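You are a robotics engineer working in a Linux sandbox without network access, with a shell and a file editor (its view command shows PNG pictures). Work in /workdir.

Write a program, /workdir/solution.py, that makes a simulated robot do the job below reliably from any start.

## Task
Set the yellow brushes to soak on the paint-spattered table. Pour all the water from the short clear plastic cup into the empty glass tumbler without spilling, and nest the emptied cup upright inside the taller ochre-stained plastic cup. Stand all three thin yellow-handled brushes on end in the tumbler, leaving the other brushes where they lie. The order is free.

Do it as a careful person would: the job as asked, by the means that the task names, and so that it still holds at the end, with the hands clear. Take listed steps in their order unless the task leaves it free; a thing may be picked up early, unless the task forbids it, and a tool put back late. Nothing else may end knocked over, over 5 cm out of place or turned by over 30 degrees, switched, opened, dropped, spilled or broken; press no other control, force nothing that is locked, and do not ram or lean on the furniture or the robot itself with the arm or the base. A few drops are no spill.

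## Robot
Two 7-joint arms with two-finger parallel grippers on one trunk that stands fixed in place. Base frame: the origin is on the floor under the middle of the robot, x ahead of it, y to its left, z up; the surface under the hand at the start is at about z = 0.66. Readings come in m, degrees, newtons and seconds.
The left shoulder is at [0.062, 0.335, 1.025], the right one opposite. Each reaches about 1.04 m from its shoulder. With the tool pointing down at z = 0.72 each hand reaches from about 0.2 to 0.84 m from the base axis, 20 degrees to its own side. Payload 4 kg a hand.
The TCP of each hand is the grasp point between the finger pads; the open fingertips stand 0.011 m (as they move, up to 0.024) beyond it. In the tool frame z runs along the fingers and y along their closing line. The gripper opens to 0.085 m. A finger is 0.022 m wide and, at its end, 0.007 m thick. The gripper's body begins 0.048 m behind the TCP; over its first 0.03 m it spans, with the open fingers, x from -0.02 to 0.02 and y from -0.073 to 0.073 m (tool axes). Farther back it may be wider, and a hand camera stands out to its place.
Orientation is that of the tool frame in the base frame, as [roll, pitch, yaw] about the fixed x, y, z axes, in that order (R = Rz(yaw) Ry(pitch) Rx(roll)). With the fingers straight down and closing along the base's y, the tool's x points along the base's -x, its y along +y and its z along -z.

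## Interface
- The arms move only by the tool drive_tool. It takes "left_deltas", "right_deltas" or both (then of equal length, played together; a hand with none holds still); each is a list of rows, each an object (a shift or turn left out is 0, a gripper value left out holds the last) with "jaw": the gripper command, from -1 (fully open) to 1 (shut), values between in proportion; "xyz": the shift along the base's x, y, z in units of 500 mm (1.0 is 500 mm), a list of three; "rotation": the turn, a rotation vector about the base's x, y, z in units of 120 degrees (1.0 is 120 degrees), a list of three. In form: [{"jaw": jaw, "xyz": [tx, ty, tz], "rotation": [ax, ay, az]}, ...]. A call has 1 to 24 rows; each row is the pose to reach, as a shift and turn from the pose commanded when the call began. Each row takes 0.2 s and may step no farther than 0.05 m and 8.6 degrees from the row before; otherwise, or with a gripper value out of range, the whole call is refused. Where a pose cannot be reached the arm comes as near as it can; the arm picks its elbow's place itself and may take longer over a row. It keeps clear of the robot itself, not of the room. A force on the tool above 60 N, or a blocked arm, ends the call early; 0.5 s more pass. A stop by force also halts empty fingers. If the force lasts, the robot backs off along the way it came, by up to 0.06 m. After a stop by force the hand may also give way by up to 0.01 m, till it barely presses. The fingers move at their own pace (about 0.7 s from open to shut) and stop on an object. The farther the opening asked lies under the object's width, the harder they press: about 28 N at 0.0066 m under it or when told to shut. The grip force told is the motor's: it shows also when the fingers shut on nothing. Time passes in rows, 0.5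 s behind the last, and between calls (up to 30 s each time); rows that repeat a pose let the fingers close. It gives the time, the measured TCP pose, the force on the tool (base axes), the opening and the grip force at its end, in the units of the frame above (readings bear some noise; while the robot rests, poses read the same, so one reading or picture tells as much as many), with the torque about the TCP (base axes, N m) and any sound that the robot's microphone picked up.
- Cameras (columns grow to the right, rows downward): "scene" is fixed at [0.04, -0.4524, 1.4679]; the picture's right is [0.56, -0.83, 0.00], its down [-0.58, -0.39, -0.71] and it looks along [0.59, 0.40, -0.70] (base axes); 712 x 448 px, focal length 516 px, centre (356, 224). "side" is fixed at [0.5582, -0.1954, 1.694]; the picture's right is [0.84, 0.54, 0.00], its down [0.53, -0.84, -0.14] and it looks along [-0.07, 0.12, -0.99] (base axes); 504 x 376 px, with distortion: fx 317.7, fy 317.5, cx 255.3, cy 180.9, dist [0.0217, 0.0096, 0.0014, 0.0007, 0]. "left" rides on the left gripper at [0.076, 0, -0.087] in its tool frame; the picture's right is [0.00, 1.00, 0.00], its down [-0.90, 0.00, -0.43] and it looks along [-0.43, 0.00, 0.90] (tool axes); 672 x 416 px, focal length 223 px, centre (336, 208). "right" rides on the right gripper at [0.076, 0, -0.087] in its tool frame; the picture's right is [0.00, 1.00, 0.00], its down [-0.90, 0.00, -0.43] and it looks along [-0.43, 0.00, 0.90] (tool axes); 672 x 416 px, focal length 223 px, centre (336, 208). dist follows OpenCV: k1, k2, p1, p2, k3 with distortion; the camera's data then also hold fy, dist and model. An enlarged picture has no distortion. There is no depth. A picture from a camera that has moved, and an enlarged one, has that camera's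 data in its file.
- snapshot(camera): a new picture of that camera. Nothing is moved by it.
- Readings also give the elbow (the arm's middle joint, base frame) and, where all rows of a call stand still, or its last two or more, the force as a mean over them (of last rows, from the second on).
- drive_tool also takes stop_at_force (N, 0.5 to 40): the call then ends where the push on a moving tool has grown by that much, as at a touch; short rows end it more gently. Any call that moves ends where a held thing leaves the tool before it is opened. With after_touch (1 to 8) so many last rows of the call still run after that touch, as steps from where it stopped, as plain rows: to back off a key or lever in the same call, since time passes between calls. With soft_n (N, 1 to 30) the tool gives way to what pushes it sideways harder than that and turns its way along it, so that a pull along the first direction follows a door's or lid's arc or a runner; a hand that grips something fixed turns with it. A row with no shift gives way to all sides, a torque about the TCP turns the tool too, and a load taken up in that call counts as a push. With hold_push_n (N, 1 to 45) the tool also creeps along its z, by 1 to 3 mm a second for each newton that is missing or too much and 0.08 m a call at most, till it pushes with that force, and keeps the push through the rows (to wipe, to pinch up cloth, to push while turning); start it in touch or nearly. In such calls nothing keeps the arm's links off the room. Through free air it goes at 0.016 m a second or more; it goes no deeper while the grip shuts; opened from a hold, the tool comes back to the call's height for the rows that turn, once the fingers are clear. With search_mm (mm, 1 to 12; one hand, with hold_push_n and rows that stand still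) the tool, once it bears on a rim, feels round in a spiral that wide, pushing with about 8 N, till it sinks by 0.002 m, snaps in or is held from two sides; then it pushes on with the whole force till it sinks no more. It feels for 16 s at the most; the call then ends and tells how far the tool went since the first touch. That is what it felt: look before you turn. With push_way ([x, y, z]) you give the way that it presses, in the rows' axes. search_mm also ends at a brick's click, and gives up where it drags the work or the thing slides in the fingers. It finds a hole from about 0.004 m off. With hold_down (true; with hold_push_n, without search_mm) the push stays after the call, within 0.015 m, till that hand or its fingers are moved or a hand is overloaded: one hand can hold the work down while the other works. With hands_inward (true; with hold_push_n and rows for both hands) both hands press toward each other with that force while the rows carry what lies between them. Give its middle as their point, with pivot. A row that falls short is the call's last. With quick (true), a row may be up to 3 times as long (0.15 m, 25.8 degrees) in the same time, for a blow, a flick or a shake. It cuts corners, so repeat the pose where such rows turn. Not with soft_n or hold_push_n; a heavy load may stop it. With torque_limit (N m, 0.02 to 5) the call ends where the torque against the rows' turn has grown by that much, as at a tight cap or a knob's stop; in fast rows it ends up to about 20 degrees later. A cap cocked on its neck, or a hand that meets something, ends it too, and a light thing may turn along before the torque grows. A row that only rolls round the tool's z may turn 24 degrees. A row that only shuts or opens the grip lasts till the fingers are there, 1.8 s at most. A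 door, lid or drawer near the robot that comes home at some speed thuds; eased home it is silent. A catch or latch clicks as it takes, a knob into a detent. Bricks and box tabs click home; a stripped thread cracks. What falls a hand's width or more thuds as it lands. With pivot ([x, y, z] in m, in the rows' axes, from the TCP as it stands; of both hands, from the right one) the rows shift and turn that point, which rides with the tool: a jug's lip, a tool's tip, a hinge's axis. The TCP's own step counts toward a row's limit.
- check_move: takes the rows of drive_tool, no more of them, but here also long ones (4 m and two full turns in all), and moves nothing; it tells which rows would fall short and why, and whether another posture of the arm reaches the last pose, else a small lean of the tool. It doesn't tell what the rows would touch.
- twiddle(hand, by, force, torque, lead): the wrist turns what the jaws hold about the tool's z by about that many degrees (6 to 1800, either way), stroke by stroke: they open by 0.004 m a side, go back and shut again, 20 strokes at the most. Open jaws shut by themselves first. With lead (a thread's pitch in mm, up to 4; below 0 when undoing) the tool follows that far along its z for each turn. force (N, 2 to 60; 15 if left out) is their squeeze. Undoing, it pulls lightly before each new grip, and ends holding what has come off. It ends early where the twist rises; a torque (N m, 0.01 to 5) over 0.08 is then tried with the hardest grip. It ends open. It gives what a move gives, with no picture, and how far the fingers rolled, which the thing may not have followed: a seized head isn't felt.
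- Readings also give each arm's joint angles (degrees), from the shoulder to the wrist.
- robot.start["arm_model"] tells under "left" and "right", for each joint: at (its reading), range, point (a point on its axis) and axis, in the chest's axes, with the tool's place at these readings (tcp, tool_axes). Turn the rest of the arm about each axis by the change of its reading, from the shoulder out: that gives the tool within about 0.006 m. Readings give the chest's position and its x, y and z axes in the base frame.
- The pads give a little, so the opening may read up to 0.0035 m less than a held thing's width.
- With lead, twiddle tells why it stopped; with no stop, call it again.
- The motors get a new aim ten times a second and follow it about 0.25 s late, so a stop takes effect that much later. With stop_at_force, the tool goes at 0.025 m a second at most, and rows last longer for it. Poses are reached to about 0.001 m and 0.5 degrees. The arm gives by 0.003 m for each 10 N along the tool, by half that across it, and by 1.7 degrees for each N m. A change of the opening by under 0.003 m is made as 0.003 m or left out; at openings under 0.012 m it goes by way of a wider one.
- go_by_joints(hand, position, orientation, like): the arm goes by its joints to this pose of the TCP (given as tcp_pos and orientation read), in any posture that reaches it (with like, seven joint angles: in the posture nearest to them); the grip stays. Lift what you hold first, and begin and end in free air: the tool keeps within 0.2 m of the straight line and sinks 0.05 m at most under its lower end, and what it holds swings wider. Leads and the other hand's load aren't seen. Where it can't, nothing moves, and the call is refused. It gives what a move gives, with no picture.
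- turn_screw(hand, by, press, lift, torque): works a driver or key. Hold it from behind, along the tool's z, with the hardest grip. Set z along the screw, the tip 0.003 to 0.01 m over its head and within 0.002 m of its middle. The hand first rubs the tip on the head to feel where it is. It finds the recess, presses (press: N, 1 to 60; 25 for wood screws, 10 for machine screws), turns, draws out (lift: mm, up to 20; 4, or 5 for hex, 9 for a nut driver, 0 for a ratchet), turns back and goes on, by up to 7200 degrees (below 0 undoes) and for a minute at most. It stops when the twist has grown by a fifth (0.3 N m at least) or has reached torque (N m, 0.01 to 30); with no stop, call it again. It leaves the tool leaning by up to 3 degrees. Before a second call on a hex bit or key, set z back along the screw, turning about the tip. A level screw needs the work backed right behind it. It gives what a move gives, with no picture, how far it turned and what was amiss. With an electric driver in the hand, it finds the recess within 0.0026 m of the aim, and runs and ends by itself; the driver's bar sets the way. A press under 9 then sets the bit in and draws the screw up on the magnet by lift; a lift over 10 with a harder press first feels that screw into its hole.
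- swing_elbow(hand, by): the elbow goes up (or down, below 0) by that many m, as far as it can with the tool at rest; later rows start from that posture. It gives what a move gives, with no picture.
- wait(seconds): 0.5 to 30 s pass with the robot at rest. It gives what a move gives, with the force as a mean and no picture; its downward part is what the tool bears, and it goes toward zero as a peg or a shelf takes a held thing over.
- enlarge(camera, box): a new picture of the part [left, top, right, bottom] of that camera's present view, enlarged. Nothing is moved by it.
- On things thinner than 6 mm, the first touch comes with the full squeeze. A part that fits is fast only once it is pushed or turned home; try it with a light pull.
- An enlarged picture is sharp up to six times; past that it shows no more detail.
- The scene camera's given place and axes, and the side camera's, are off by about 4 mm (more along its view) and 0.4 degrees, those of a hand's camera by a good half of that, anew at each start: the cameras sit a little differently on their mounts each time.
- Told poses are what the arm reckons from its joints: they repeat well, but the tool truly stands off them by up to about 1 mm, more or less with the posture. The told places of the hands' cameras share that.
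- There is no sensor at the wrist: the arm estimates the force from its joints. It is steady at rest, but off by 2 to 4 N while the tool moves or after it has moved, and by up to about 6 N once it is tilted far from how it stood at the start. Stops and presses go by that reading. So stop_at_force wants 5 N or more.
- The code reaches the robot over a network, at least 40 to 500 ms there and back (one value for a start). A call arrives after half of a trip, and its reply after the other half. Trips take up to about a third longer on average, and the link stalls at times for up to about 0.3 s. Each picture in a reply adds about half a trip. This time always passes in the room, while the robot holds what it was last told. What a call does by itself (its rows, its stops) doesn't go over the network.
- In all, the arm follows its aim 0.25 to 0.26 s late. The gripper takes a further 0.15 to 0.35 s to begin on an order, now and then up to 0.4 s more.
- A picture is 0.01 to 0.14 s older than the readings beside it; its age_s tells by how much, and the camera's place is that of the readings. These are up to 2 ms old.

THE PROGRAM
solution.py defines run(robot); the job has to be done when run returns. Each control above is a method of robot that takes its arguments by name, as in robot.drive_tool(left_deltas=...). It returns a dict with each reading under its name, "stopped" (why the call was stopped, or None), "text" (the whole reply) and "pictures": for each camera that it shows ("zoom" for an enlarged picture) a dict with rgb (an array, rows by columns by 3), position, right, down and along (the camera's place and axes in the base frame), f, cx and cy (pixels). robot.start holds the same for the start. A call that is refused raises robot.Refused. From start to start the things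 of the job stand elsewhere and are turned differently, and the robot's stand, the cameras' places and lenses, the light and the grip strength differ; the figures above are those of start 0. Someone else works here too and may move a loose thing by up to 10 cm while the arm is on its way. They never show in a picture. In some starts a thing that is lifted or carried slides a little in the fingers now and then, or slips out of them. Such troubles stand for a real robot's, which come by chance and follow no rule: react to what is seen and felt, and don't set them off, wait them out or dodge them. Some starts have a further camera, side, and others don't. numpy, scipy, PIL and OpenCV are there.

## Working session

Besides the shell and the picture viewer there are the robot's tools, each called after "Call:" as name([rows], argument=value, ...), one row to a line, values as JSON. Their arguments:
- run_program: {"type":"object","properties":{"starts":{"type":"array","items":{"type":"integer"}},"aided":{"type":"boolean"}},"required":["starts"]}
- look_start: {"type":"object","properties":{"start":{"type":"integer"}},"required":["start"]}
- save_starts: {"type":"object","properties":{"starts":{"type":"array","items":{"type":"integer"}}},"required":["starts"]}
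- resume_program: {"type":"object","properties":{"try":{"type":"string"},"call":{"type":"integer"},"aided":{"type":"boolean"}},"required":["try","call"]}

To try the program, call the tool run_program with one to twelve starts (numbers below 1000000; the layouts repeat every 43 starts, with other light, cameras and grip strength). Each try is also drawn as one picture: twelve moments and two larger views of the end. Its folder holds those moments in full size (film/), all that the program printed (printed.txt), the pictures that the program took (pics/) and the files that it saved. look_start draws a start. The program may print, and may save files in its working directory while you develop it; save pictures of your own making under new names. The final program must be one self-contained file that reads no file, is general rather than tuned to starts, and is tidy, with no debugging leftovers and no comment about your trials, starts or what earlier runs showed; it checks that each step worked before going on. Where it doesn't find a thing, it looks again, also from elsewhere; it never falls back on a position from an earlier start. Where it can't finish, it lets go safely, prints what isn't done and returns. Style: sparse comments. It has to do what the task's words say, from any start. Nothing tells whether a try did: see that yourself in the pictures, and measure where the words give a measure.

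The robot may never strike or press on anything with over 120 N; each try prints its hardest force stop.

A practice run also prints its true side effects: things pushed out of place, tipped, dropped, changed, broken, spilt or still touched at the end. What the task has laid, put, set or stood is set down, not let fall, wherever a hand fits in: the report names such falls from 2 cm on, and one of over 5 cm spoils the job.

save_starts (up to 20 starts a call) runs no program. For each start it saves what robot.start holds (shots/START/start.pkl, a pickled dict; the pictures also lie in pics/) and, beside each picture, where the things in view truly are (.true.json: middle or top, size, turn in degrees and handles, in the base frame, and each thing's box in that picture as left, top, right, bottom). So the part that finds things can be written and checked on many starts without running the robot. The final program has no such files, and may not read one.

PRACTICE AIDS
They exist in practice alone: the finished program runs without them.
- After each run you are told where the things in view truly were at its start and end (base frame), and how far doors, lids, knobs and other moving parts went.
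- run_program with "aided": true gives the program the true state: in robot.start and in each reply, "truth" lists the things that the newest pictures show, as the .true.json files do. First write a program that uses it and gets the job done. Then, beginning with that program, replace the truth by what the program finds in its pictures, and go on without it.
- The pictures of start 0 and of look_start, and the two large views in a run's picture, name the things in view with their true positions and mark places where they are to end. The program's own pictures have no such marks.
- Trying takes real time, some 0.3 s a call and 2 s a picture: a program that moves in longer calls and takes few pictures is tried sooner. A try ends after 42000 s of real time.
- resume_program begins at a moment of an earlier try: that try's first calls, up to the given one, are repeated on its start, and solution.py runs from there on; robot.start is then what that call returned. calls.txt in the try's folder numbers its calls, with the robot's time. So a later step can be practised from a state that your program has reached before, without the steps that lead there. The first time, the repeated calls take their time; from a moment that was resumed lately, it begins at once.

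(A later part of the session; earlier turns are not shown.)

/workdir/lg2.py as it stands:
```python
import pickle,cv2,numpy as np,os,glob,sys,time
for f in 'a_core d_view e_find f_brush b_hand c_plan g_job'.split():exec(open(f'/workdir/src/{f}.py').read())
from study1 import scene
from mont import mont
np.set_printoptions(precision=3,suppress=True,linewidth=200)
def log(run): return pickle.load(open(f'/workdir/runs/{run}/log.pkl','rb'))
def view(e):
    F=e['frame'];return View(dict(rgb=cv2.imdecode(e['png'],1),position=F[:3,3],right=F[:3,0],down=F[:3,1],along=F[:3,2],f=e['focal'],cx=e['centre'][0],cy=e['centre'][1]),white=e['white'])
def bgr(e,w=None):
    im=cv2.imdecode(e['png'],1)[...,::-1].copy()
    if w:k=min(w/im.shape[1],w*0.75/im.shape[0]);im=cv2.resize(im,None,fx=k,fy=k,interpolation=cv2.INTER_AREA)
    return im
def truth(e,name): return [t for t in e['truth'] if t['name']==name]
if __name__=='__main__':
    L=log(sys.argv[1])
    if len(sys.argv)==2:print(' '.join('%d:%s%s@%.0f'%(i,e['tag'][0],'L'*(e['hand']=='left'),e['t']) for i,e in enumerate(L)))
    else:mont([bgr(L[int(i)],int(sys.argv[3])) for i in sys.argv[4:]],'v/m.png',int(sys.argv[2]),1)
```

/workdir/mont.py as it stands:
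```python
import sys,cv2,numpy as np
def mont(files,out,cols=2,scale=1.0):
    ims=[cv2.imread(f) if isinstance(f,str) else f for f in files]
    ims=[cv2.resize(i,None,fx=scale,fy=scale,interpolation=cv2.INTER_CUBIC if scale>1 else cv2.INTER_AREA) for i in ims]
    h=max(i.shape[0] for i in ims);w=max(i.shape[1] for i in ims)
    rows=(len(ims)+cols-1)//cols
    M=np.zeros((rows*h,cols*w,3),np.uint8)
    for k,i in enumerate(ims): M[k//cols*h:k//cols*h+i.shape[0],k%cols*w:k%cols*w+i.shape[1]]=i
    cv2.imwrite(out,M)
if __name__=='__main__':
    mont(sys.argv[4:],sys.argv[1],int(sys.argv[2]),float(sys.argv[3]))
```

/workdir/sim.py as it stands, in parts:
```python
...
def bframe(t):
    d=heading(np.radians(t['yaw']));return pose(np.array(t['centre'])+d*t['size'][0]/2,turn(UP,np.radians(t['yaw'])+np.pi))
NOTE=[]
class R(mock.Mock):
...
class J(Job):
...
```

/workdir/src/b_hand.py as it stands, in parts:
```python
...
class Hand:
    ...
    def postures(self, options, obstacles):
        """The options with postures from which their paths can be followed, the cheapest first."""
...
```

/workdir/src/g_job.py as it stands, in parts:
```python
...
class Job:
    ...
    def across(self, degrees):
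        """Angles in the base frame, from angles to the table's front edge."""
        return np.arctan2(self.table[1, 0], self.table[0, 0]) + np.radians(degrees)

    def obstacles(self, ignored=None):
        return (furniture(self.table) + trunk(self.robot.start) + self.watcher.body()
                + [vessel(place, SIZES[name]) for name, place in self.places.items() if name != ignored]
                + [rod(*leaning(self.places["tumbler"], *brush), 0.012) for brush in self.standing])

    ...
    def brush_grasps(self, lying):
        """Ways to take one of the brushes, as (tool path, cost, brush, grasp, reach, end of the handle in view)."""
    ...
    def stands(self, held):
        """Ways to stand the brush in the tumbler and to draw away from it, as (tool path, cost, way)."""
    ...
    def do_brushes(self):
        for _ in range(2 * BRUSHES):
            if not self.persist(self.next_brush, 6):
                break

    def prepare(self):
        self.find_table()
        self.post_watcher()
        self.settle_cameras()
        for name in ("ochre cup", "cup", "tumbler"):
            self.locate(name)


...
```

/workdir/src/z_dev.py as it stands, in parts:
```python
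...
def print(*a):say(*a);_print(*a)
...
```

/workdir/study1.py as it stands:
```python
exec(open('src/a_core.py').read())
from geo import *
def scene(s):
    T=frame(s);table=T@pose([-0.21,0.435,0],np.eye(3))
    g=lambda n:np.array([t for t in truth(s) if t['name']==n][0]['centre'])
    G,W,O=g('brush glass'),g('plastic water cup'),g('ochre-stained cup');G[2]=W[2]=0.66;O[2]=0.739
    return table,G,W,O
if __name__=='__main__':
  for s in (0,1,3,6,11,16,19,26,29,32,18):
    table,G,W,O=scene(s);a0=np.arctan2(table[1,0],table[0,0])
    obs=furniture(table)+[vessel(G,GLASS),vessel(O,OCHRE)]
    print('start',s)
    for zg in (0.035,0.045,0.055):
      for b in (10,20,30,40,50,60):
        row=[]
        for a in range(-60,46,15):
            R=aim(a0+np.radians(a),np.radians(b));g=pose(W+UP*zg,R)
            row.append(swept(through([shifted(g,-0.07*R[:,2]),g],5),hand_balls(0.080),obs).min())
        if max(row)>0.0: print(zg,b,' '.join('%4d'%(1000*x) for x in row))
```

Call:
run_program(starts=[43,48,50,51,66,67,68,69,70,73,74,75])

```text
start 43: the program ran to its end; ended at 414 s after 263 calls; force stops 0; side effects: none; picture: runs/036_start43/film.png
truly, at the start (base frame, m): plastic water cup middle [0.658, -0.163, 0.699], turned -135.0 degrees; brush glass middle [0.594, -0.071, 0.71], turned -135.0 degrees; ochre-stained cup middle [0.711, -0.35, 0.796], turned -135.0 degrees; fine brush middle [0.439, -0.105, 0.663], turned -136.0 degrees; fine brush middle [0.453, -0.197, 0.663], turned 23.0 degrees; fine brush middle [0.533, -0.238, 0.663], turned 26.0 degrees; waterfall panel middle [0.571, -0.522, 1.274], turned -135.0 degrees; grape slat middle [0.734, 0.198, 0.98], turned -45.0 degrees; pale lily slat middle [0.672, 0.261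, 0.981], turned -45.0 degrees; square-headed lily slat middle [0.612, 0.321, 0.982], turned -45.0 degrees; coppered lily slat middle [0.554, 0.378, 0.979], turned -45.0 degrees; round painted panel middle [0.469, -0.634, 0.82], turned -135.0 degrees; dark green pot lid middle [0.547, -0.437, 0.736], turned -137.0 degrees; red ochre pot lid middle [0.589, -0.395, 0.736], turned -134.0 degrees; burnt umber pot lid middle [0.59, -0.48, 0.736], turned -134.0 degrees; fine brush middle [0.626, -0.383, 0.742], turned 50.0 degrees
truly, at the end (base frame, m): plastic water cup middle [0.71, -0.35, 0.807], turned -144.0 degrees; brush glass middle [0.594, -0.071, 0.71], turned -135.0 degrees; ochre-stained cup middle [0.711, -0.35, 0.796], turned -135.0 degrees; fine brush middle [0.636, -0.076, 0.783], turned 172.0 degrees; fine brush middle [0.609, -0.062, 0.757], turned -150.0 degrees; fine brush middle [0.594, -0.091, 0.745], turned 123.0 degrees; square-headed lily slat middle [0.612, 0.321, 0.982], turned -45.0 degrees; coppered lily slat middle [0.554, 0.378, 0.979], turned -45.0 degrees; grape slat middle [0.734, 0.198, 0.98], turned -45.0 degrees; pale lily slat middle [0.672, 0.261, 0.981], turned -45.0 degrees; fine brush middle [0.744, -0.217, 0.849], turned 32.0 degrees; water lily slat middle [0.498, 0.434, 0.979], turned -45.0 degrees; oval painted panel middle [0.834, -0.259, 1.15], turned -135.0 degrees; picture card middle [0.782, -0.191, 0.845], turned -135.0 degrees; laurel slat middle [0.443, 0.488, 0.976], turned -45.0 degrees; wicker basket middle [0.781, -0.198, 0.792], turned -133.0 degrees
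Trying again: a brush isn't where it was
Done: pouring the water
Done: nesting the cup
Done: standing the brushes

start 48: the program ran to its end; ended at 435 s after 252 calls; force stops 0; side effects: none; picture: runs/036_start48/film.png
truly, at the start (base frame, m): plastic water cup middle [0.552, -0.198, 0.699], turned -135.0 degrees; brush glass middle [0.471, -0.112, 0.71], turned 79.0 degrees; ochre-stained cup middle [0.605, -0.385, 0.796], turned -135.0 degrees; fine brush middle [0.334, -0.146, 0.663], turned 48.0 degrees; fine brush middle [0.324, -0.218, 0.663], turned 48.0 degrees; fine brush middle [0.394, -0.292, 0.663], turned -170.0 degrees; waterfall panel middle [0.465, -0.558, 1.274], turned -135.0 degrees; grape slat middle [0.628, 0.163, 0.98], turned -45.0 degrees; pale lily slat middle [0.566, 0.225, 0.981], turned -45.0 degrees; oval painted panel middle [0.727, -0.294, 1.15], turned -135.0 degrees; square-headed lily slat middle [0.506, 0.285, 0.982], turned -45.0 degrees; picture card middle [0.676, -0.226, 0.845], turned -135.0 degrees; fine brush middle [0.638, -0.252, 0.849], turned 32.0 degrees; red ochre pot lid middle [0.483, -0.43, 0.736], turned -134.0 degrees; dark green pot lid middle [0.441, -0.473, 0.736], turned -137.0 degrees; fine brush middle [0.52, -0.418, 0.742], turned 50.0 degrees
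truly, at the end (base frame, m): plastic water cup middle [0.604, -0.385, 0.808], turned 174.0 degrees; brush glass middle [0.469, -0.111, 0.71], turned 74.0 degrees; ochre-stained cup middle [0.605, -0.385, 0.796], turned -135.0 degrees; fine brush middle [0.483, -0.071, 0.782], turned -106.0 degrees; fine brush middle [0.481, -0.133, 0.754], turned 128.0 degrees; fine brush middle [0.478, -0.108, 0.748], turned 174.0 degrees; grape slat middle [0.628, 0.163, 0.98], turned -45.0 degrees; square-headed lily slat middle [0.506, 0.285, 0.982], turned -45.0 degrees; coppered lily slat middle [0.448, 0.343, 0.979], turned -45.0 degrees; fine brush middle [0.638, -0.252, 0.849], turned 32.0 degrees; pale lily slat middle [0.566, 0.225, 0.981], turned -45.0 degrees; water lily slat middle [0.392, 0.398, 0.979], turned -45.0 degrees; oval painted panel middle [0.727, -0.294, 1.15], turned -135.0 degrees; picture card middle [0.676, -0.226, 0.845], turned -135.0 degrees; laurel slat middle [0.337, 0.453, 0.976], turned -45.0 degrees; wicker basket middle [0.675, -0.234, 0.792], turned -133.0 degrees
Done: pouring the water
Done: nesting the cup
Done: standing the brushes

start 50: the program ran to its end; ended at 352 s after 247 calls; force stops 0; side effects: none; picture: runs/036_start50/film.png
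truly, at the start (base frame, m): plastic water cup middle [0.622, -0.127, 0.699], turned -135.0 degrees; brush glass middle [0.526, -0.014, 0.71], turned -105.0 degrees; ochre-stained cup middle [0.675, -0.315, 0.796], turned -135.0 degrees; fine brush middle [0.368, -0.085, 0.663], turned -135.0 degrees; fine brush middle [0.4, -0.129, 0.663], turned 31.0 degrees; fine brush middle [0.479, -0.161, 0.663], turned 41.0 degrees; waterfall panel middle [0.536, -0.487, 1.274], turned -135.0 degrees; pale lily slat middle [0.636, 0.296, 0.981], turned -45.0 degrees; square-headed lily slat middle [0.576, 0.356, 0.982], turned -45.0 degrees; grape slat middle [0.699, 0.233, 0.98], turned -45.0 degrees; coppered lily slat middle [0.518, 0.413, 0.979], turned -45.0 degrees; oval painted panel middle [0.798, -0.223, 1.15], turned -135.0 degrees
truly, at the end (base frame, m): plastic water cup middle [0.675, -0.315, 0.8], turned -165.0 degrees; brush glass middle [0.526, -0.014, 0.71], turned -105.0 degrees; ochre-stained cup middle [0.675, -0.315, 0.796], turned -135.0 degrees; fine brush middle [0.568, -0.014, 0.782], turned 178.0 degrees; fine brush middle [0.544, -0.012, 0.757], turned -164.0 degrees; fine brush middle [0.529, -0.025, 0.748], turned 138.0 degrees; fine brush middle [0.709, -0.181, 0.849], turned 32.0 degrees; oval painted panel middle [0.798, -0.223, 1.15], turned -135.0 degrees; grape slat middle [0.699, 0.233, 0.98], turned -45.0 degrees; picture card middle [0.747, -0.156, 0.845], turned -135.0 degrees; square-headed lily slat middle [0.576, 0.356, 0.982], turned -45.0 degrees; pale lily slat middle [0.636, 0.296, 0.981], turned -45.0 degrees; coppered lily slat middle [0.518, 0.413, 0.979], turned -45.0 degrees; water lily slat middle [0.462, 0.469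, 0.979], turned -45.0 degrees; fine brush middle [0.801, -0.2, 0.849], turned 44.0 degrees; wicker basket middle [0.745, -0.163, 0.792], turned -133.0 degrees
Done: pouring the water
Done: nesting the cup
Done: standing the brushes

start 51: the program ran to its end; ended at 387 s after 259 calls; force stops 0; side effects: none; picture: runs/036_start51/film.png
truly, at the start (base frame, m): plastic water cup middle [0.627, -0.088, 0.699], turned 139.0 degrees; brush glass middle [0.53, -0.033, 0.71], turned 73.0 degrees; ochre-stained cup middle [0.675, -0.315, 0.796], turned -135.0 degrees; fine brush middle [0.368, -0.085, 0.663], turned -135.0 degrees; fine brush middle [0.407, -0.138, 0.663], turned -135.0 degrees; fine brush middle [0.496, -0.18, 0.663], turned 90.0 degrees; waterfall panel middle [0.536, -0.487, 1.274], turned -135.0 degrees; grape slat middle [0.699, 0.233, 0.98], turned -45.0 degrees; pale lily slat middle [0.636, 0.296, 0.981], turned -45.0 degrees; square-headed lily slat middle [0.576, 0.356, 0.982], turned -45.0 degrees; fine brush middle [0.709, -0.181, 0.849], turned 32.0 degrees; picture card middle [0.747, -0.155, 0.845], turned -135.0 degrees; oval painted panel middle [0.798, -0.223, 1.15], turned -135.0 degrees; coppered lily slat middle [0.518, 0.413, 0.979], turned -45.0 degrees; paint rag middle [0.558, 0.087, 0.678], its own corners [[0.489, 0.135, 0.658], [0.566, 0.02, 0.662], [0.615, 0.035, 0.664], [0.547, 0.152, 0.661]], 35% lying open; rinsing mug middle [0.66, 0.08, 0.696], turned 90.0 degrees
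truly, at the end (base frame, m): plastic water cup middle [0.676, -0.314, 0.808], turned 117.0 degrees; brush glass middle [0.53, -0.033, 0.71], turned 73.0 degrees; ochre-stained cup middle [0.676, -0.314, 0.796], turned -134.0 degrees; fine brush middle [0.572, -0.035, 0.782], turned 178.0 degrees; fine brush middle [0.544, -0.027, 0.758], turned -144.0 degrees; fine brush middle [0.529, -0.054, 0.745], turned 124.0 degrees; grape slat middle [0.699, 0.233, 0.98], turned -45.0 degrees; square-headed lily slat middle [0.576, 0.356, 0.982], turned -45.0 degrees; fine brush middle [0.709, -0.181, 0.849], turned 32.0 degrees; pale lily slat middle [0.636, 0.296, 0.981], turned -45.0 degrees; oval painted panel middle [0.798, -0.223, 1.15], turned -135.0 degrees; picture card middle [0.747, -0.155, 0.845], turned -135.0 degrees; coppered lily slat middle [0.518, 0.413, 0.979], turned -45.0 degrees; water lily slat middle [0.462, 0.469, 0.979], turned -45.0 degrees; wicker basket middle [0.745, -0.163, 0.792], turned -133.0 degrees; fine brush middle [0.801, -0.2, 0.849], turned 44.0 degrees
Trying again: a brush isn't where it was
Done: pouring the water
Done: nesting the cup
Done: standing the brushes

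start 66: the program ran to its end; ended at 368 s after 261 calls; force stops 0; side effects: none; picture: runs/036_start66/film.png
truly, at the start (base frame, m): plastic water cup middle [0.622, -0.127, 0.699], turned -135.0 degrees; brush glass middle [0.559, -0.035, 0.71], turned -135.0 degrees; ochre-stained cup middle [0.675, -0.315, 0.796], turned -135.0 degrees; fine brush middle [0.402, -0.067, 0.663], turned 35.0 degrees; fine brush middle [0.407, -0.138, 0.663], turned -135.0 degrees; fine brush middle [0.477, -0.211, 0.663], turned -174.0 degrees; waterfall panel middle [0.536, -0.487, 1.274], turned -135.0 degrees; grape slat middle [0.699, 0.233, 0.98], turned -45.0 degrees; pale lily slat middle [0.636, 0.296, 0.981], turned -45.0 degrees; square-headed lily slat middle [0.576, 0.356, 0.982], turned -45.0 degrees; oval painted panel middle [0.798, -0.223, 1.15], turned -135.0 degrees; dark green pot lid middle [0.512, -0.402, 0.736], turned -137.0 degrees; round painted panel middle [0.434, -0.598, 0.82], turned -135.0 degrees; red ochre pot lid middle [0.554, -0.36, 0.736], turned -134.0 degrees; fine brush middle [0.591, -0.347, 0.742], turned 50.0 degrees; coppered lily slat middle [0.518, 0.413, 0.979], turned -45.0 degrees
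truly, at the end (base frame, m): plastic water cup middle [0.675, -0.314, 0.8], turned -135.0 degrees; brush glass middle [0.559, -0.035, 0.71], turned -135.0 degrees; ochre-stained cup middle [0.675, -0.314, 0.796], turned -135.0 degrees; fine brush middle [0.601, -0.04, 0.782], turned 172.0 degrees; fine brush middle [0.573, -0.025, 0.757], turned -146.0 degrees; fine brush middle [0.556, -0.053, 0.746], turned 121.0 degrees; grape slat middle [0.699, 0.233, 0.98], turned -45.0 degrees; square-headed lily slat middle [0.576, 0.356, 0.982], turned -45.0 degrees; coppered lily slat middle [0.518, 0.413, 0.979], turned -45.0 degrees; fine brush middle [0.709, -0.181, 0.849], turned 32.0 degrees; pale lily slat middle [0.636, 0.296, 0.981], turned -45.0 degrees; water lily slat middle [0.462, 0.469, 0.979], turned -45.0 degrees; oval painted panel middle [0.798, -0.223, 1.15], turned -135.0 degrees; picture card middle [0.747, -0.156, 0.845], turned -135.0 degrees; laurel slat middle [0.407, 0.524, 0.976], turned -45.0 degrees; wicker basket middle [0.745, -0.163, 0.792], turned -133.0 degrees
Trying again: a brush isn't where it was
Done: pouring the water
Done: nesting the cup
Done: standing the brushes

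start 67: the program ran to its end; ended at 580 s after 379 calls; force stops 0; side effects: none; picture: runs/036_start67/film.png
truly, at the start (base frame, m): plastic water cup middle [0.587, -0.163, 0.699], turned -135.0 degrees; brush glass middle [0.523, -0.071, 0.71], turned -135.0 degrees; ochre-stained cup middle [0.64, -0.35, 0.796], turned -135.0 degrees; fine brush middle [0.341, -0.133, 0.663], turned 53.0 degrees; fine brush middle [0.404, -0.187, 0.663], turned 41.0 degrees; fine brush middle [0.453, -0.234, 0.663], turned -119.0 degrees; waterfall panel middle [0.5, -0.522, 1.274], turned -135.0 degrees; grape slat middle [0.663, 0.198, 0.98], turned -45.0 degrees; pale lily slat middle [0.601, 0.261, 0.981], turned -45.0 degrees; square-headed lily slat middle [0.541, 0.321, 0.982], turned -45.0 degrees; oval painted panel middle [0.763, -0.258, 1.15], turned -135.0 degrees; coppered lily slat middle [0.483, 0.378, 0.979], turned -45.0 degrees; dark green pot lid middle [0.476, -0.437, 0.736], turned -137.0 degrees; red ochre pot lid middle [0.519, -0.395, 0.736], turned -134.0 degrees; fine brush middle [0.556, -0.382, 0.742], turned 50.0 degrees; fine brush middle [0.565, -0.434, 0.742], turned 51.0 degrees
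truly, at the end (base frame, m): plastic water cup middle [0.64, -0.35, 0.8], turned -166.0 degrees; brush glass middle [0.523, -0.071, 0.71], turned -135.0 degrees; ochre-stained cup middle [0.64, -0.35, 0.796], turned -136.0 degrees; fine brush middle [0.537, -0.031, 0.782], turned -106.0 degrees; fine brush middle [0.545, -0.083, 0.754], turned 165.0 degrees; fine brush middle [0.511, -0.199, 0.663], turned -117.0 degrees; fine brush middle [0.485, -0.305, 0.662], turned 49.0 degrees; green earth pot lid middle [0.603, -0.311, 0.736], turned -133.0 degrees; green earth paint pot middle [0.603, -0.311, 0.706], turned -133.0 degrees; violet pot lid middle [0.561, -0.353, 0.736], turned -136.0 degrees; dark blue pot lid middle [0.657, -0.257, 0.736], turned -137.0 degrees; violet paint pot middle [0.561, -0.353, 0.706], turned -136.0 degrees; fine brush middle [0.49, -0.349, 0.663], turned 42.0 degrees; dark blue paint pot middle [0.657, -0.257, 0.706], turned -137.0 degrees; fine brush middle [0.556, -0.382, 0.742], turned 50.0 degrees; red ochre pot lid middle [0.519, -0.395, 0.736], turned -134.0 degrees
Trying again: a brush isn't where it was
Trying again: no way for the arm
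Trying again: no way for the arm
Trying again: no way for the arm
Trying again: no way for the arm
Stopped: no way for the arm
Done: pouring the water
Done: nesting the cup
Not done: standing the brushes

start 68: the program ran to its end; ended at 478 s after 283 calls; force stops 0; side effects: none; picture: runs/036_start68/film.png
truly, at the start (base frame, m): plastic water cup middle [0.622, -0.127, 0.699], turned -135.0 degrees; brush glass middle [0.559, -0.035, 0.71], turned -135.0 degrees; ochre-stained cup middle [0.675, -0.315, 0.796], turned -135.0 degrees; fine brush middle [0.368, -0.085, 0.663], turned -135.0 degrees; fine brush middle [0.407, -0.138, 0.663], turned -135.0 degrees; fine brush middle [0.453, -0.184, 0.663], turned -135.0 degrees; waterfall panel middle [0.536, -0.487, 1.274], turned -135.0 degrees; pale lily slat middle [0.636, 0.296, 0.981], turned -45.0 degrees; grape slat middle [0.699, 0.233, 0.98], turned -45.0 degrees; square-headed lily slat middle [0.576, 0.356, 0.982], turned -45.0 degrees; coppered lily slat middle [0.518, 0.413, 0.979], turned -45.0 degrees; oval painted panel middle [0.798, -0.223, 1.15], turned -135.0 degrees; dark green pot lid middle [0.512, -0.402, 0.736], turned -137.0 degrees; red ochre pot lid middle [0.554, -0.36, 0.736], turned -134.0 degrees; fine brush middle [0.591, -0.347, 0.742], turned 50.0 degrees; fine brush middle [0.709, -0.181, 0.849], turned 32.0 degrees
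truly, at the end (base frame, m): plastic water cup middle [0.676, -0.315, 0.8], turned -137.0 degrees; brush glass middle [0.559, -0.035, 0.71], turned -135.0 degrees; ochre-stained cup middle [0.676, -0.315, 0.796], turned -137.0 degrees; fine brush middle [0.574, 0.004, 0.782], turned -109.0 degrees; fine brush middle [0.573, -0.055, 0.754], turned 134.0 degrees; fine brush middle [0.566, -0.036, 0.748], turned 172.0 degrees; grape slat middle [0.699, 0.233, 0.98], turned -45.0 degrees; square-headed lily slat middle [0.576, 0.356, 0.982], turned -45.0 degrees; fine brush middle [0.709, -0.181, 0.849], turned 32.0 degrees; pale lily slat middle [0.636, 0.296, 0.981], turned -45.0 degrees; oval painted panel middle [0.798, -0.223, 1.15], turned -135.0 degrees; picture card middle [0.747, -0.155, 0.845], turned -135.0 degrees; coppered lily slat middle [0.518, 0.413, 0.979], turned -45.0 degrees; water lily slat middle [0.462, 0.469, 0.979], turned -45.0 degrees; wicker basket middle [0.745, -0.163, 0.792], turned -133.0 degrees; fine brush middle [0.801, -0.2, 0.849], turned 44.0 degrees
Trying again: a brush isn't where it was
Trying again: a brush isn't where it was
Done: pouring the water
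Done: nesting the cup
Done: standing the brushes

start 69: the program ran to its end; ended at 390 s after 259 calls; force stops 0; side effects: none; picture: runs/036_start69/film.png
truly, at the start (base frame, m): plastic water cup middle [0.693, -0.198, 0.699], turned -135.0 degrees; brush glass middle [0.651, -0.102, 0.71], turned -167.0 degrees; ochre-stained cup middle [0.746, -0.385, 0.796], turned -135.0 degrees; fine brush middle [0.436, -0.182, 0.663], turned -140.0 degrees; fine brush middle [0.555, -0.228, 0.663], turned -138.0 degrees; fine brush middle [0.542, -0.3, 0.663], turned -142.0 degrees; waterfall panel middle [0.606, -0.557, 1.274], turned -135.0 degrees; square-headed lily slat middle [0.647, 0.285, 0.982], turned -45.0 degrees; pale lily slat middle [0.707, 0.225, 0.981], turned -45.0 degrees; coppered lily slat middle [0.589, 0.343, 0.979], turned -45.0 degrees; grape slat middle [0.769, 0.163, 0.98], turned -45.0 degrees; water lily slat middle [0.533, 0.399, 0.979], turned -45.0 degrees; round painted panel middle [0.505, -0.669, 0.82], turned -135.0 degrees; laurel slat middle [0.478, 0.453, 0.976], turned -45.0 degrees; dark green pot lid middle [0.583, -0.472, 0.736], turned -137.0 degrees; red ochre pot lid middle [0.625, -0.43, 0.736], turned -134.0 degrees
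truly, at the end (base frame, m): plastic water cup middle [0.746, -0.385, 0.8], turned -166.0 degrees; brush glass middle [0.651, -0.102, 0.71], turned -167.0 degrees; ochre-stained cup middle [0.746, -0.385, 0.796], turned -136.0 degrees; fine brush middle [0.684, -0.075, 0.782], turned -142.0 degrees; fine brush middle [0.661, -0.088, 0.757], turned -121.0 degrees; fine brush middle [0.66, -0.12, 0.745], turned 151.0 degrees; square-headed lily slat middle [0.647, 0.285, 0.982], turned -45.0 degrees; coppered lily slat middle [0.589, 0.343, 0.979], turned -45.0 degrees; pale lily slat middle [0.707, 0.225, 0.981], turned -45.0 degrees; water lily slat middle [0.533, 0.399, 0.979], turned -45.0 degrees; fine brush middle [0.78, -0.252, 0.849], turned 32.0 degrees; grape slat middle [0.769, 0.163, 0.98], turned -45.0 degrees; picture card middle [0.817, -0.226, 0.845], turned -135.0 degrees; laurel slat middle [0.478, 0.453, 0.976], turned -45.0 degrees; oval painted panel middle [0.869, -0.294, 1.15], turned -135.0 degrees; paint rag middle [0.629, 0.016, 0.678], its own corners [[0.559, 0.064, 0.658], [0.637, -0.051, 0.662], [0.686, -0.035, 0.664], [0.618, 0.081, 0.661]], 35% lying open
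Trying again: a brush isn't where it was
Done: pouring the water
Done: nesting the cup
Done: standing the brushes

start 70: the program ran to its end; ended at 469 s after 267 calls; force stops 0; side effects: none; picture: runs/036_start70/film.png
truly, at the start (base frame, m): plastic water cup middle [0.622, -0.127, 0.699], turned -135.0 degrees; brush glass middle [0.559, -0.035, 0.71], turned -135.0 degrees; ochre-stained cup middle [0.675, -0.315, 0.796], turned -135.0 degrees; fine brush middle [0.372, -0.1, 0.663], turned 31.0 degrees; fine brush middle [0.407, -0.138, 0.663], turned -135.0 degrees; fine brush middle [0.482, -0.188, 0.663], turned 97.0 degrees; waterfall panel middle [0.536, -0.487, 1.274], turned -135.0 degrees; square-headed lily slat middle [0.576, 0.356, 0.982], turned -45.0 degrees; pale lily slat middle [0.636, 0.296, 0.981], turned -45.0 degrees; coppered lily slat middle [0.518, 0.413, 0.979], turned -45.0 degrees; grape slat middle [0.699, 0.233, 0.98], turned -45.0 degrees; oval painted panel middle [0.798, -0.223, 1.15], turned -135.0 degrees; water lily slat middle [0.462, 0.469, 0.979], turned -45.0 degrees; dark green pot lid middle [0.512, -0.402, 0.736], turned -137.0 degrees; red ochre pot lid middle [0.554, -0.36, 0.736], turned -134.0 degrees; fine brush middle [0.709, -0.181, 0.849], turned 32.0 degrees
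truly, at the end (base frame, m): plastic water cup middle [0.675, -0.316, 0.806], turned -172.0 degrees; brush glass middle [0.559, -0.035, 0.71], turned -135.0 degrees; ochre-stained cup middle [0.675, -0.315, 0.796], turned -135.0 degrees; fine brush middle [0.575, 0.004, 0.782], turned -109.0 degrees; fine brush middle [0.577, -0.052, 0.754], turned 146.0 degrees; fine brush middle [0.566, -0.038, 0.749], turned -178.0 degrees; oval painted panel middle [0.798, -0.223, 1.15], turned -135.0 degrees; fine brush middle [0.709, -0.181, 0.849], turned 32.0 degrees; grape slat middle [0.699, 0.233, 0.98], turned -45.0 degrees; picture card middle [0.747, -0.156, 0.845], turned -135.0 degrees; pale lily slat middle [0.636, 0.296, 0.981], turned -45.0 degrees; square-headed lily slat middle [0.576, 0.356, 0.982], turned -45.0 degrees; fine brush middle [0.801, -0.2, 0.849], turned 44.0 degrees; wicker basket middle [0.745, -0.163, 0.792], turned -133.0 degrees; coppered lily slat middle [0.518, 0.413, 0.979], turned -45.0 degrees; dark blue pot lid middle [0.692, -0.221, 0.736], turned -137.0 degrees
Trying again: a brush isn't where it was
Done: pouring the water
Done: nesting the cup
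Done: standing the brushes

start 73: the program ran to its end; ended at 369 s after 239 calls; force stops 0; side effects: none; picture: runs/036_start73/film.png
truly, at the start (base frame, m): plastic water cup middle [0.658, -0.233, 0.699], turned -135.0 degrees; brush glass middle [0.555, -0.117, 0.71], turned 130.0 degrees; ochre-stained cup middle [0.711, -0.421, 0.796], turned -135.0 degrees; fine brush middle [0.403, -0.191, 0.663], turned -135.0 degrees; fine brush middle [0.439, -0.214, 0.663], turned -123.0 degrees; fine brush middle [0.532, -0.289, 0.663], turned 13.0 degrees; waterfall panel middle [0.571, -0.593, 1.274], turned -135.0 degrees; pale lily slat middle [0.672, 0.19, 0.981], turned -45.0 degrees; grape slat middle [0.734, 0.127, 0.98], turned -45.0 degrees; square-headed lily slat middle [0.612, 0.25, 0.982], turned -45.0 degrees; coppered lily slat middle [0.554, 0.307, 0.979], turned -45.0 degrees; water lily slat middle [0.498, 0.363, 0.979], turned -45.0 degrees; dark green pot lid middle [0.547, -0.508, 0.736], turned -137.0 degrees; red ochre pot lid middle [0.589, -0.466, 0.736], turned -134.0 degrees; oval painted panel middle [0.834, -0.329, 1.15], turned -135.0 degrees; fine brush middle [0.626, -0.453, 0.742], turned 50.0 degrees
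truly, at the end (base frame, m): plastic water cup middle [0.71, -0.42, 0.8], turned -165.0 degrees; brush glass middle [0.555, -0.117, 0.71], turned 131.0 degrees; ochre-stained cup middle [0.71, -0.42, 0.796], turned -135.0 degrees; fine brush middle [0.58, -0.082, 0.782], turned -122.0 degrees; fine brush middle [0.574, -0.111, 0.757], turned -152.0 degrees; fine brush middle [0.563, -0.121, 0.748], turned 163.0 degrees; square-headed lily slat middle [0.612, 0.25, 0.982], turned -45.0 degrees; coppered lily slat middle [0.554, 0.307, 0.979], turned -45.0 degrees; pale lily slat middle [0.672, 0.19, 0.981], turned -45.0 degrees; water lily slat middle [0.498, 0.363, 0.979], turned -45.0 degrees; fine brush middle [0.744, -0.287, 0.849], turned 32.0 degrees; grape slat middle [0.734, 0.127, 0.98], turned -45.0 degrees; picture card middle [0.782, -0.262, 0.845], turned -135.0 degrees; laurel slat middle [0.443, 0.417, 0.976], turned -45.0 degrees; oval painted panel middle [0.834, -0.329, 1.15], turned -135.0 degrees; paint rag middle [0.593, -0.02, 0.678], its own corners [[0.524, 0.028, 0.658], [0.602, -0.086, 0.662], [0.651, -0.071, 0.664], [0.582, 0.045, 0.661]], 35% lying open
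Done: pouring the water
Done: nesting the cup
Done: standing the brushes

start 74: the program ran to its end; ended at 397 s after 266 calls; force stops 0; side effects: none; picture: runs/036_start74/film.png
truly, at the start (base frame, m): plastic water cup middle [0.622, -0.127, 0.699], turned -135.0 degrees; brush glass middle [0.559, -0.035, 0.71], turned -135.0 degrees; ochre-stained cup middle [0.675, -0.315, 0.796], turned -135.0 degrees; fine brush middle [0.405, -0.061, 0.663], turned -125.0 degrees; fine brush middle [0.452, -0.136, 0.663], turned 40.0 degrees; fine brush middle [0.48, -0.176, 0.663], turned 59.0 degrees; waterfall panel middle [0.536, -0.487, 1.274], turned -135.0 degrees; square-headed lily slat middle [0.576, 0.356, 0.982], turned -45.0 degrees; pale lily slat middle [0.636, 0.296, 0.981], turned -45.0 degrees; coppered lily slat middle [0.518, 0.413, 0.979], turned -45.0 degrees; grape slat middle [0.699, 0.233, 0.98], turned -45.0 degrees; oval painted panel middle [0.798, -0.223, 1.15], turned -135.0 degrees; water lily slat middle [0.462, 0.469, 0.979], turned -45.0 degrees
truly, at the end (base frame, m): plastic water cup middle [0.676, -0.315, 0.8], turned -136.0 degrees; brush glass middle [0.559, -0.035, 0.71], turned -135.0 degrees; ochre-stained cup middle [0.676, -0.315, 0.796], turned -136.0 degrees; fine brush middle [0.589, -0.005, 0.782], turned -134.0 degrees; fine brush middle [0.575, -0.029, 0.757], turned -161.0 degrees; fine brush middle [0.552, -0.055, 0.746], turned 109.0 degrees; grape slat middle [0.699, 0.233, 0.98], turned -45.0 degrees; fine brush middle [0.709, -0.181, 0.849], turned 32.0 degrees; pale lily slat middle [0.636, 0.296, 0.981], turned -45.0 degrees; oval painted panel middle [0.798, -0.223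, 1.15], turned -135.0 degrees; picture card middle [0.747, -0.155, 0.845], turned -135.0 degrees; square-headed lily slat middle [0.576, 0.356, 0.982], turned -45.0 degrees; coppered lily slat middle [0.518, 0.413, 0.979], turned -45.0 degrees; wicker basket middle [0.745, -0.163, 0.792], turned -133.0 degrees; fine brush middle [0.801, -0.2, 0.849], turned 44.0 degrees; paint rag middle [0.558, 0.087, 0.678], its own corners [[0.489, 0.135, 0.658], [0.566, 0.02, 0.662], [0.615, 0.035, 0.664], [0.547, 0.152, 0.661]], 35% lying open
Trying again: a brush isn't where it was
Done: pouring the water
Done: nesting the cup
Done: standing the brushes

start 75: the program ran to its end; ended at 488 s after 282 calls; force stops 0; side effects: none; picture: runs/036_start75/film.png
truly, at the start (base frame, m): plastic water cup middle [0.569, 0.255, 0.699], turned 97.0 degrees; brush glass middle [0.476, 0.259, 0.71], turned 85.0 degrees; ochre-stained cup middle [0.8, 0.155, 0.796], turned -90.0 degrees; fine brush middle [0.42, 0.1, 0.663], turned -90.0 degrees; fine brush middle [0.485, 0.09, 0.663], turned -90.0 degrees; fine brush middle [0.523, 0.069, 0.663], turned -98.0 degrees; pale lily slat middle [0.341, 0.559, 0.981], turned 0.0 degrees; grape slat middle [0.429, 0.559, 0.98], turned 0.0 degrees; square-headed lily slat middle [0.256, 0.559, 0.982], turned 0.0 degrees; coppered lily slat middle [0.174, 0.559, 0.979], turned 0.0 degrees; water lily slat middle [0.095, 0.559, 0.979], turned 0.0 degrees
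truly, at the end (base frame, m): plastic water cup middle [0.8, 0.155, 0.8], turned 59.0 degrees; brush glass middle [0.476, 0.259, 0.71], turned 85.0 degrees; ochre-stained cup middle [0.8, 0.155, 0.796], turned -91.0 degrees; fine brush middle [0.493, 0.298, 0.784], turned -110.0 degrees; fine brush middle [0.501, 0.263, 0.754], turned -155.0 degrees; fine brush middle [0.473, 0.261, 0.751], turned -77.0 degrees; oval painted panel middle [0.822, 0.306, 1.15], turned -90.0 degrees; fine brush middle [0.73, 0.273, 0.849], turned 77.0 degrees; grape slat middle [0.429, 0.559, 0.98], turned 0.0 degrees; picture card middle [0.738, 0.318, 0.845], turned -90.0 degrees; pale lily slat middle [0.341, 0.559, 0.981], turned 0.0 degrees; fine brush middle [0.808, 0.325, 0.849], turned 89.0 degrees; wicker basket middle [0.742, 0.312, 0.792], turned -88.0 degrees; waterfall panel middle [0.823, -0.066, 1.274], turned -90.0 degrees; square-headed lily slat middle [0.256, 0.559, 0.982], turned 0.0 degrees; dark blue pot lid middle [0.746, 0.233, 0.736], turned -92.0 degrees
Done: pouring the water
Done: nesting the cup
Done: standing the brushes
```

View /workdir/runs/036_start67/film.png

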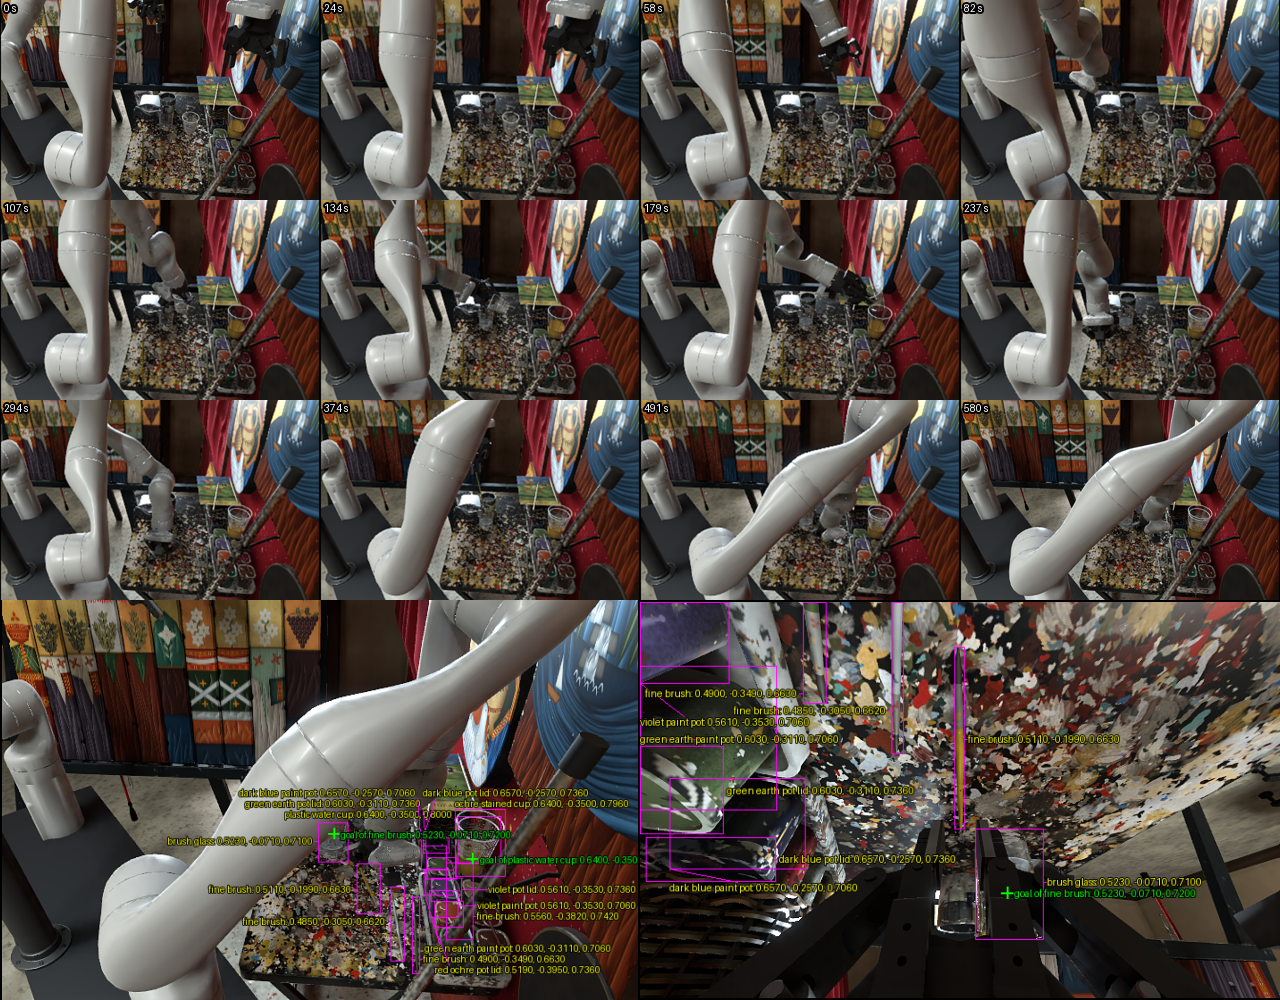

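```bash
cd /workdir && ls runs/036_start67 runs/036_start67/film; ls runs/036_start67/pics | tail -20; tail -75 runs/036_start67/calls.txt | cut -c1-130 | awk '{print}' | head -60; cat sim.py
```

```text
runs/036_start67:
calls.txt
film
film.png
pics
printed.txt
solution.py

runs/036_start67/film:
00_0s.png
01_24s.png
02_58s.png
03_82s.png
04_107s.png
05_134s.png
06_179s.png
07_237s.png
08_294s.png
09_374s.png
10_491s.png
11_580s.png
401_zoom.json
401_zoom.png
403_zoom.json
403_zoom.png
404_zoom.json
404_zoom.png
405_zoom.json
405_zoom.png
406_zoom.json
406_zoom.png
407_zoom.json
407_zoom.png
408_zoom.json
408_zoom.png
409_zoom.json
409_zoom.png
414_zoom.json
414_zoom.png
416_zoom.json
416_zoom.png
303 475.5 s enlarge
304 475.8 s enlarge
305 476.2 s enlarge
306 481.0 s go_by_joints
307 483.9 s go_by_joints
308 484.2 s check_move
309 484.4 s enlarge
310 486.8 s drive_tool
311 487.0 s enlarge
312 489.0 s drive_tool
313 490.6 s drive_tool
314 492.8 s drive_tool
315 494.6 s wait
316 497.0 s drive_tool
317 498.4 s drive_tool
318 500.2 s drive_tool
319 502.3 s drive_tool
320 504.8 s go_by_joints
321 506.9 s go_by_joints
322 509.9 s go_by_joints
323 510.2 s enlarge
324 510.6 s enlarge
325 511.3 s enlarge
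326 511.6 s enlarge
327 512.0 s enlarge
328 512.4 s enlarge
329 512.9 s enlarge
330 513.3 s enlarge
331 513.6 s enlarge
332 514.0 s enlarge
333 514.4 s enlarge
334 514.8 s enlarge
335 521.4 s go_by_joints
336 521.7 s check_move
337 522.0 s enlarge
338 524.3 s drive_tool
339 524.6 s enlarge
340 526.5 s drive_tool
341 528.0 s drive_tool
342 530.2 s drive_tool
343 532.0 s wait
344 534.4 s drive_tool
345 535.8 s drive_tool
346 537.5 s drive_tool
347 539.7 s drive_tool
348 542.5 s go_by_joints
349 544.8 s go_by_joints
350 547.0 s go_by_joints
351 547.3 s enlarge
352 547.7 s enlarge
353 548.4 s enlarge
354 548.8 s enlarge
355 549.1 s enlarge
356 549.5 s enlarge
357 550.0 s enlarge
358 550.4 s enlarge
359 550.8 s enlarge
360 551.2 s enlarge
361 551.6 s enlarge
362 552.0 s enlarge
# the job's planning alone, on true scenes
from lg2 import *
import geo,mock
def bframe(t):
    d=heading(np.radians(t['yaw']));return pose(np.array(t['centre'])+d*t['size'][0]/2,turn(UP,np.radians(t['yaw'])+np.pi))
NOTE=[]
class R(mock.Mock):
    def drive_tool(s,**k):
        r=super().drive_tool(**k)
        for h in('left','right'):
            if r[h+'_grip_width']==0:s.st[h+'_grip_width']=s.width
        return s.rep()
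class J(Job):
    def find_table(s):s.table=s.T
    def settle_cameras(s):
        s.hand.yard=box(s.table,0.05,0.42,-0.3,-0.05,0,0.93)
        s.views=[sum(1 for _ in s.viewpoints(v)) for v in(ASLANT,OVERHEAD,TOPS)] if VIEWS else 0
    def raters(s,*a):return [lambda f:np.ones(len(f))]
    def has_moved(s,*a):return False
    def locate(s,name):
        for _ in s.viewpoints(SHELF if "ochre" in name else ASLANT):
            s.places[name]=s.true[name];return s.true[name]
        raise Failed('no view of '+name)
    def check_cup(s):s.hand.load=moved(np.linalg.inv(s.held),vessel_balls(CUP))
    def sees_nested(s):
        s.robot.width=0.005;return any(True for _ in s.viewpoints(SHELF))
    def survey(s):
        for _ in s.viewpoints(OVERHEAD):
            if not s.lying:s.soaking=any(True for _ in s.viewpoints(TOPS))
            return s.lying
    def confirm_brush(s,frame,*a):return frame
    def stand_brush(s,length):
        Job.stand_brush(s,length);s.lying=[b for b in s.lying if b[1]!=length]
_print=print
import builtins,lg2
lg2.print=lambda *a:NOTE.append(' '.join(map(str,a)))
_b=Hand.begin
def begin(self,paths,obs):
    who=sys._getframe(1).f_code.co_name
    if who=='gaze':return _b(self,paths,obs)
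    try:k=_b(self,paths,obs)
    except Failed:NOTE.append('FAIL %s n%d'%(who,len(paths)));raise
    NOTE.append('%s%d'%(who[0]+who[-1],len(paths)));return k
Hand.begin=begin
_r=Hand.route
def route(self,goal,obs):
    r=_r(self,goal,obs)
    if r is None:NOTE.append('x')
    return r
Hand.route=route
VIEWS=int(os.environ.get('VIEWS',0))
def trial(n,what,rng):
    m=R(n,globals());m.width=0.0085;j=J(m);j.T,G,W,O=scene(n);j.true={'cup':W,'tumbler':G,'ochre cup':O}
    j.lying=[(bframe(t),t['size'][0]) for t in geo.truth(n) if t['name']=='fine brush' and t['centre'][2]<0.68 and t['size'][0] in(0.26,0.193,0.168)]
    I=np.linalg.inv(j.T);info=''
    if what in j.true:
        while 1:
            p=j.true[what]+rng.uniform(0.03,0.1)*heading(rng.uniform(0,7));l=(I@np.r_[p,1])[:3]
            obs=furniture(j.T)[1:]+[vessel(j.true[k],SIZES[k]) for k in j.true if k!=what]+[rod(*brush_ends(*b),0.003) for b in j.lying]
            if l[1]<-0.04 and swept(pose(p,np.eye(3)),vessel_balls(SIZES[what]),obs)>0.005:break
        j.true[what]=p;info=str(l[:2])
    if what=='brush':
        k=rng.integers(3);F,L=j.lying[k]
        while 1:
            H=shifted(F@level((L/2,0),rng.uniform(-0.5,0.5))@level((-L/2,0),0),rng.uniform(0.03,0.1)*heading(rng.uniform(0,7)));l=(I@H@[L/2,0,0,1])[:3]
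            obs=furniture(j.T)[1:]+[vessel(j.true[c],SIZES[c]) for c in j.true]+[rod(*brush_ends(*b),0.003) for b in j.lying if b[1]!=L]
            if l[1]<-0.02 and l[0]>0.02 and swept(H,rod_balls([0,0,0],[L,0,0],0.003,30),obs)>0.005:break
        j.lying[k]=(H,L);info=str(L)+str(l[:2])
    NOTE.clear();t=time.process_time()
    for step in(j.prepare,j.do_cup,j.do_brushes):
        try:step()
        except Failed as f:NOTE.append('STOPPED '+str(f))
    _print(n,what,info,'OK' if j.poured and j.nested and j.soaking else 'BAD',len(j.standing),' '.join(NOTE)[:200],'%.0fs'%(time.process_time()-t),j.views or '',flush=True)
if __name__=='__main__':
    for n in eval(sys.argv[2]):trial(n,sys.argv[1],np.random.default_rng(n+int(os.environ.get('SEED',0))))
```

```bash
cd /workdir && cat lg2.py | head -40; cat > t50.py <<'E'
from sim import *
import sim
n=24
m=R(n,globals());m.width=0.005;j=J(m);j.T,G,W,O=scene(n);j.true={'cup':W,'tumbler':G,'ochre cup':O}
print(G)
L=float(sys.argv[1])
j.lying=[(bframe(dict(yaw=-117,centre=[0.511,-0.199,0.663],size=[L])),L)]
j.prepare();del j.places['cup']
j.standing=[(np.radians(71),0.26),(np.radians(-29),0.193)]
print(np.degrees(j.across(0)))
for o in j.brush_grasps(j.lying):
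    held=o[3];print('reach %.3f end %.3f cost %.2f'%(o[4],o[5],o[1]),held[:3,2].round(2),len(j.stands(held)),len(j.hand.postures(j.stands(held),j.obstacles())))
try:j.do_brushes()
except Failed as f:print(f)
print(NOTE)
E
python t50.py 0.168
```

```text
import pickle,cv2,numpy as np,os,glob,sys,time
for f in 'a_core d_view e_find f_brush b_hand c_plan g_job'.split():exec(open(f'/workdir/src/{f}.py').read())
from study1 import scene
from mont import mont
np.set_printoptions(precision=3,suppress=True,linewidth=200)
def log(run): return pickle.load(open(f'/workdir/runs/{run}/log.pkl','rb'))
def view(e):
    F=e['frame'];return View(dict(rgb=cv2.imdecode(e['png'],1),position=F[:3,3],right=F[:3,0],down=F[:3,1],along=F[:3,2],f=e['focal'],cx=e['centre'][0],cy=e['centre'][1]),white=e['white'])
def bgr(e,w=None):
    im=cv2.imdecode(e['png'],1)[...,::-1].copy()
    if w:k=min(w/im.shape[1],w*0.75/im.shape[0]);im=cv2.resize(im,None,fx=k,fy=k,interpolation=cv2.INTER_AREA)
    return im
def truth(e,name): return [t for t in e['truth'] if t['name']==name]
if __name__=='__main__':
    L=log(sys.argv[1])
    if len(sys.argv)==2:print(' '.join('%d:%s%s@%.0f'%(i,e['tag'][0],'L'*(e['hand']=='left'),e['t']) for i,e in enumerate(L)))
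    else:mont([bgr(L[int(i)],int(sys.argv[3])) for i in sys.argv[4:]],'v/m.png',int(sys.argv[2]),1)
[ 0.523 -0.071  0.66 ]
45.0
reach 0.110 end 0.168 cost 28.01 [ 0.41  0.   -0.91] 0 0
reach 0.110 end 0.045 cost 29.70 [ 0.41  0.   -0.91] 0 0
no way for the arm
['ph2', 'FAIL stand_brush n0', 'Trying again: no way for the arm', 'ph2', 'FAIL stand_brush n0', 'Trying again: no way for the arm', 'ph2', 'FAIL stand_brush n0', 'Trying again: no way for the arm', 'ph2', 'FAIL stand_brush n0', 'Trying again: no way for the arm', 'ph2', 'FAIL stand_brush n0', 'Trying again: no way for the arm', 'ph2', 'FAIL stand_brush n0']
```

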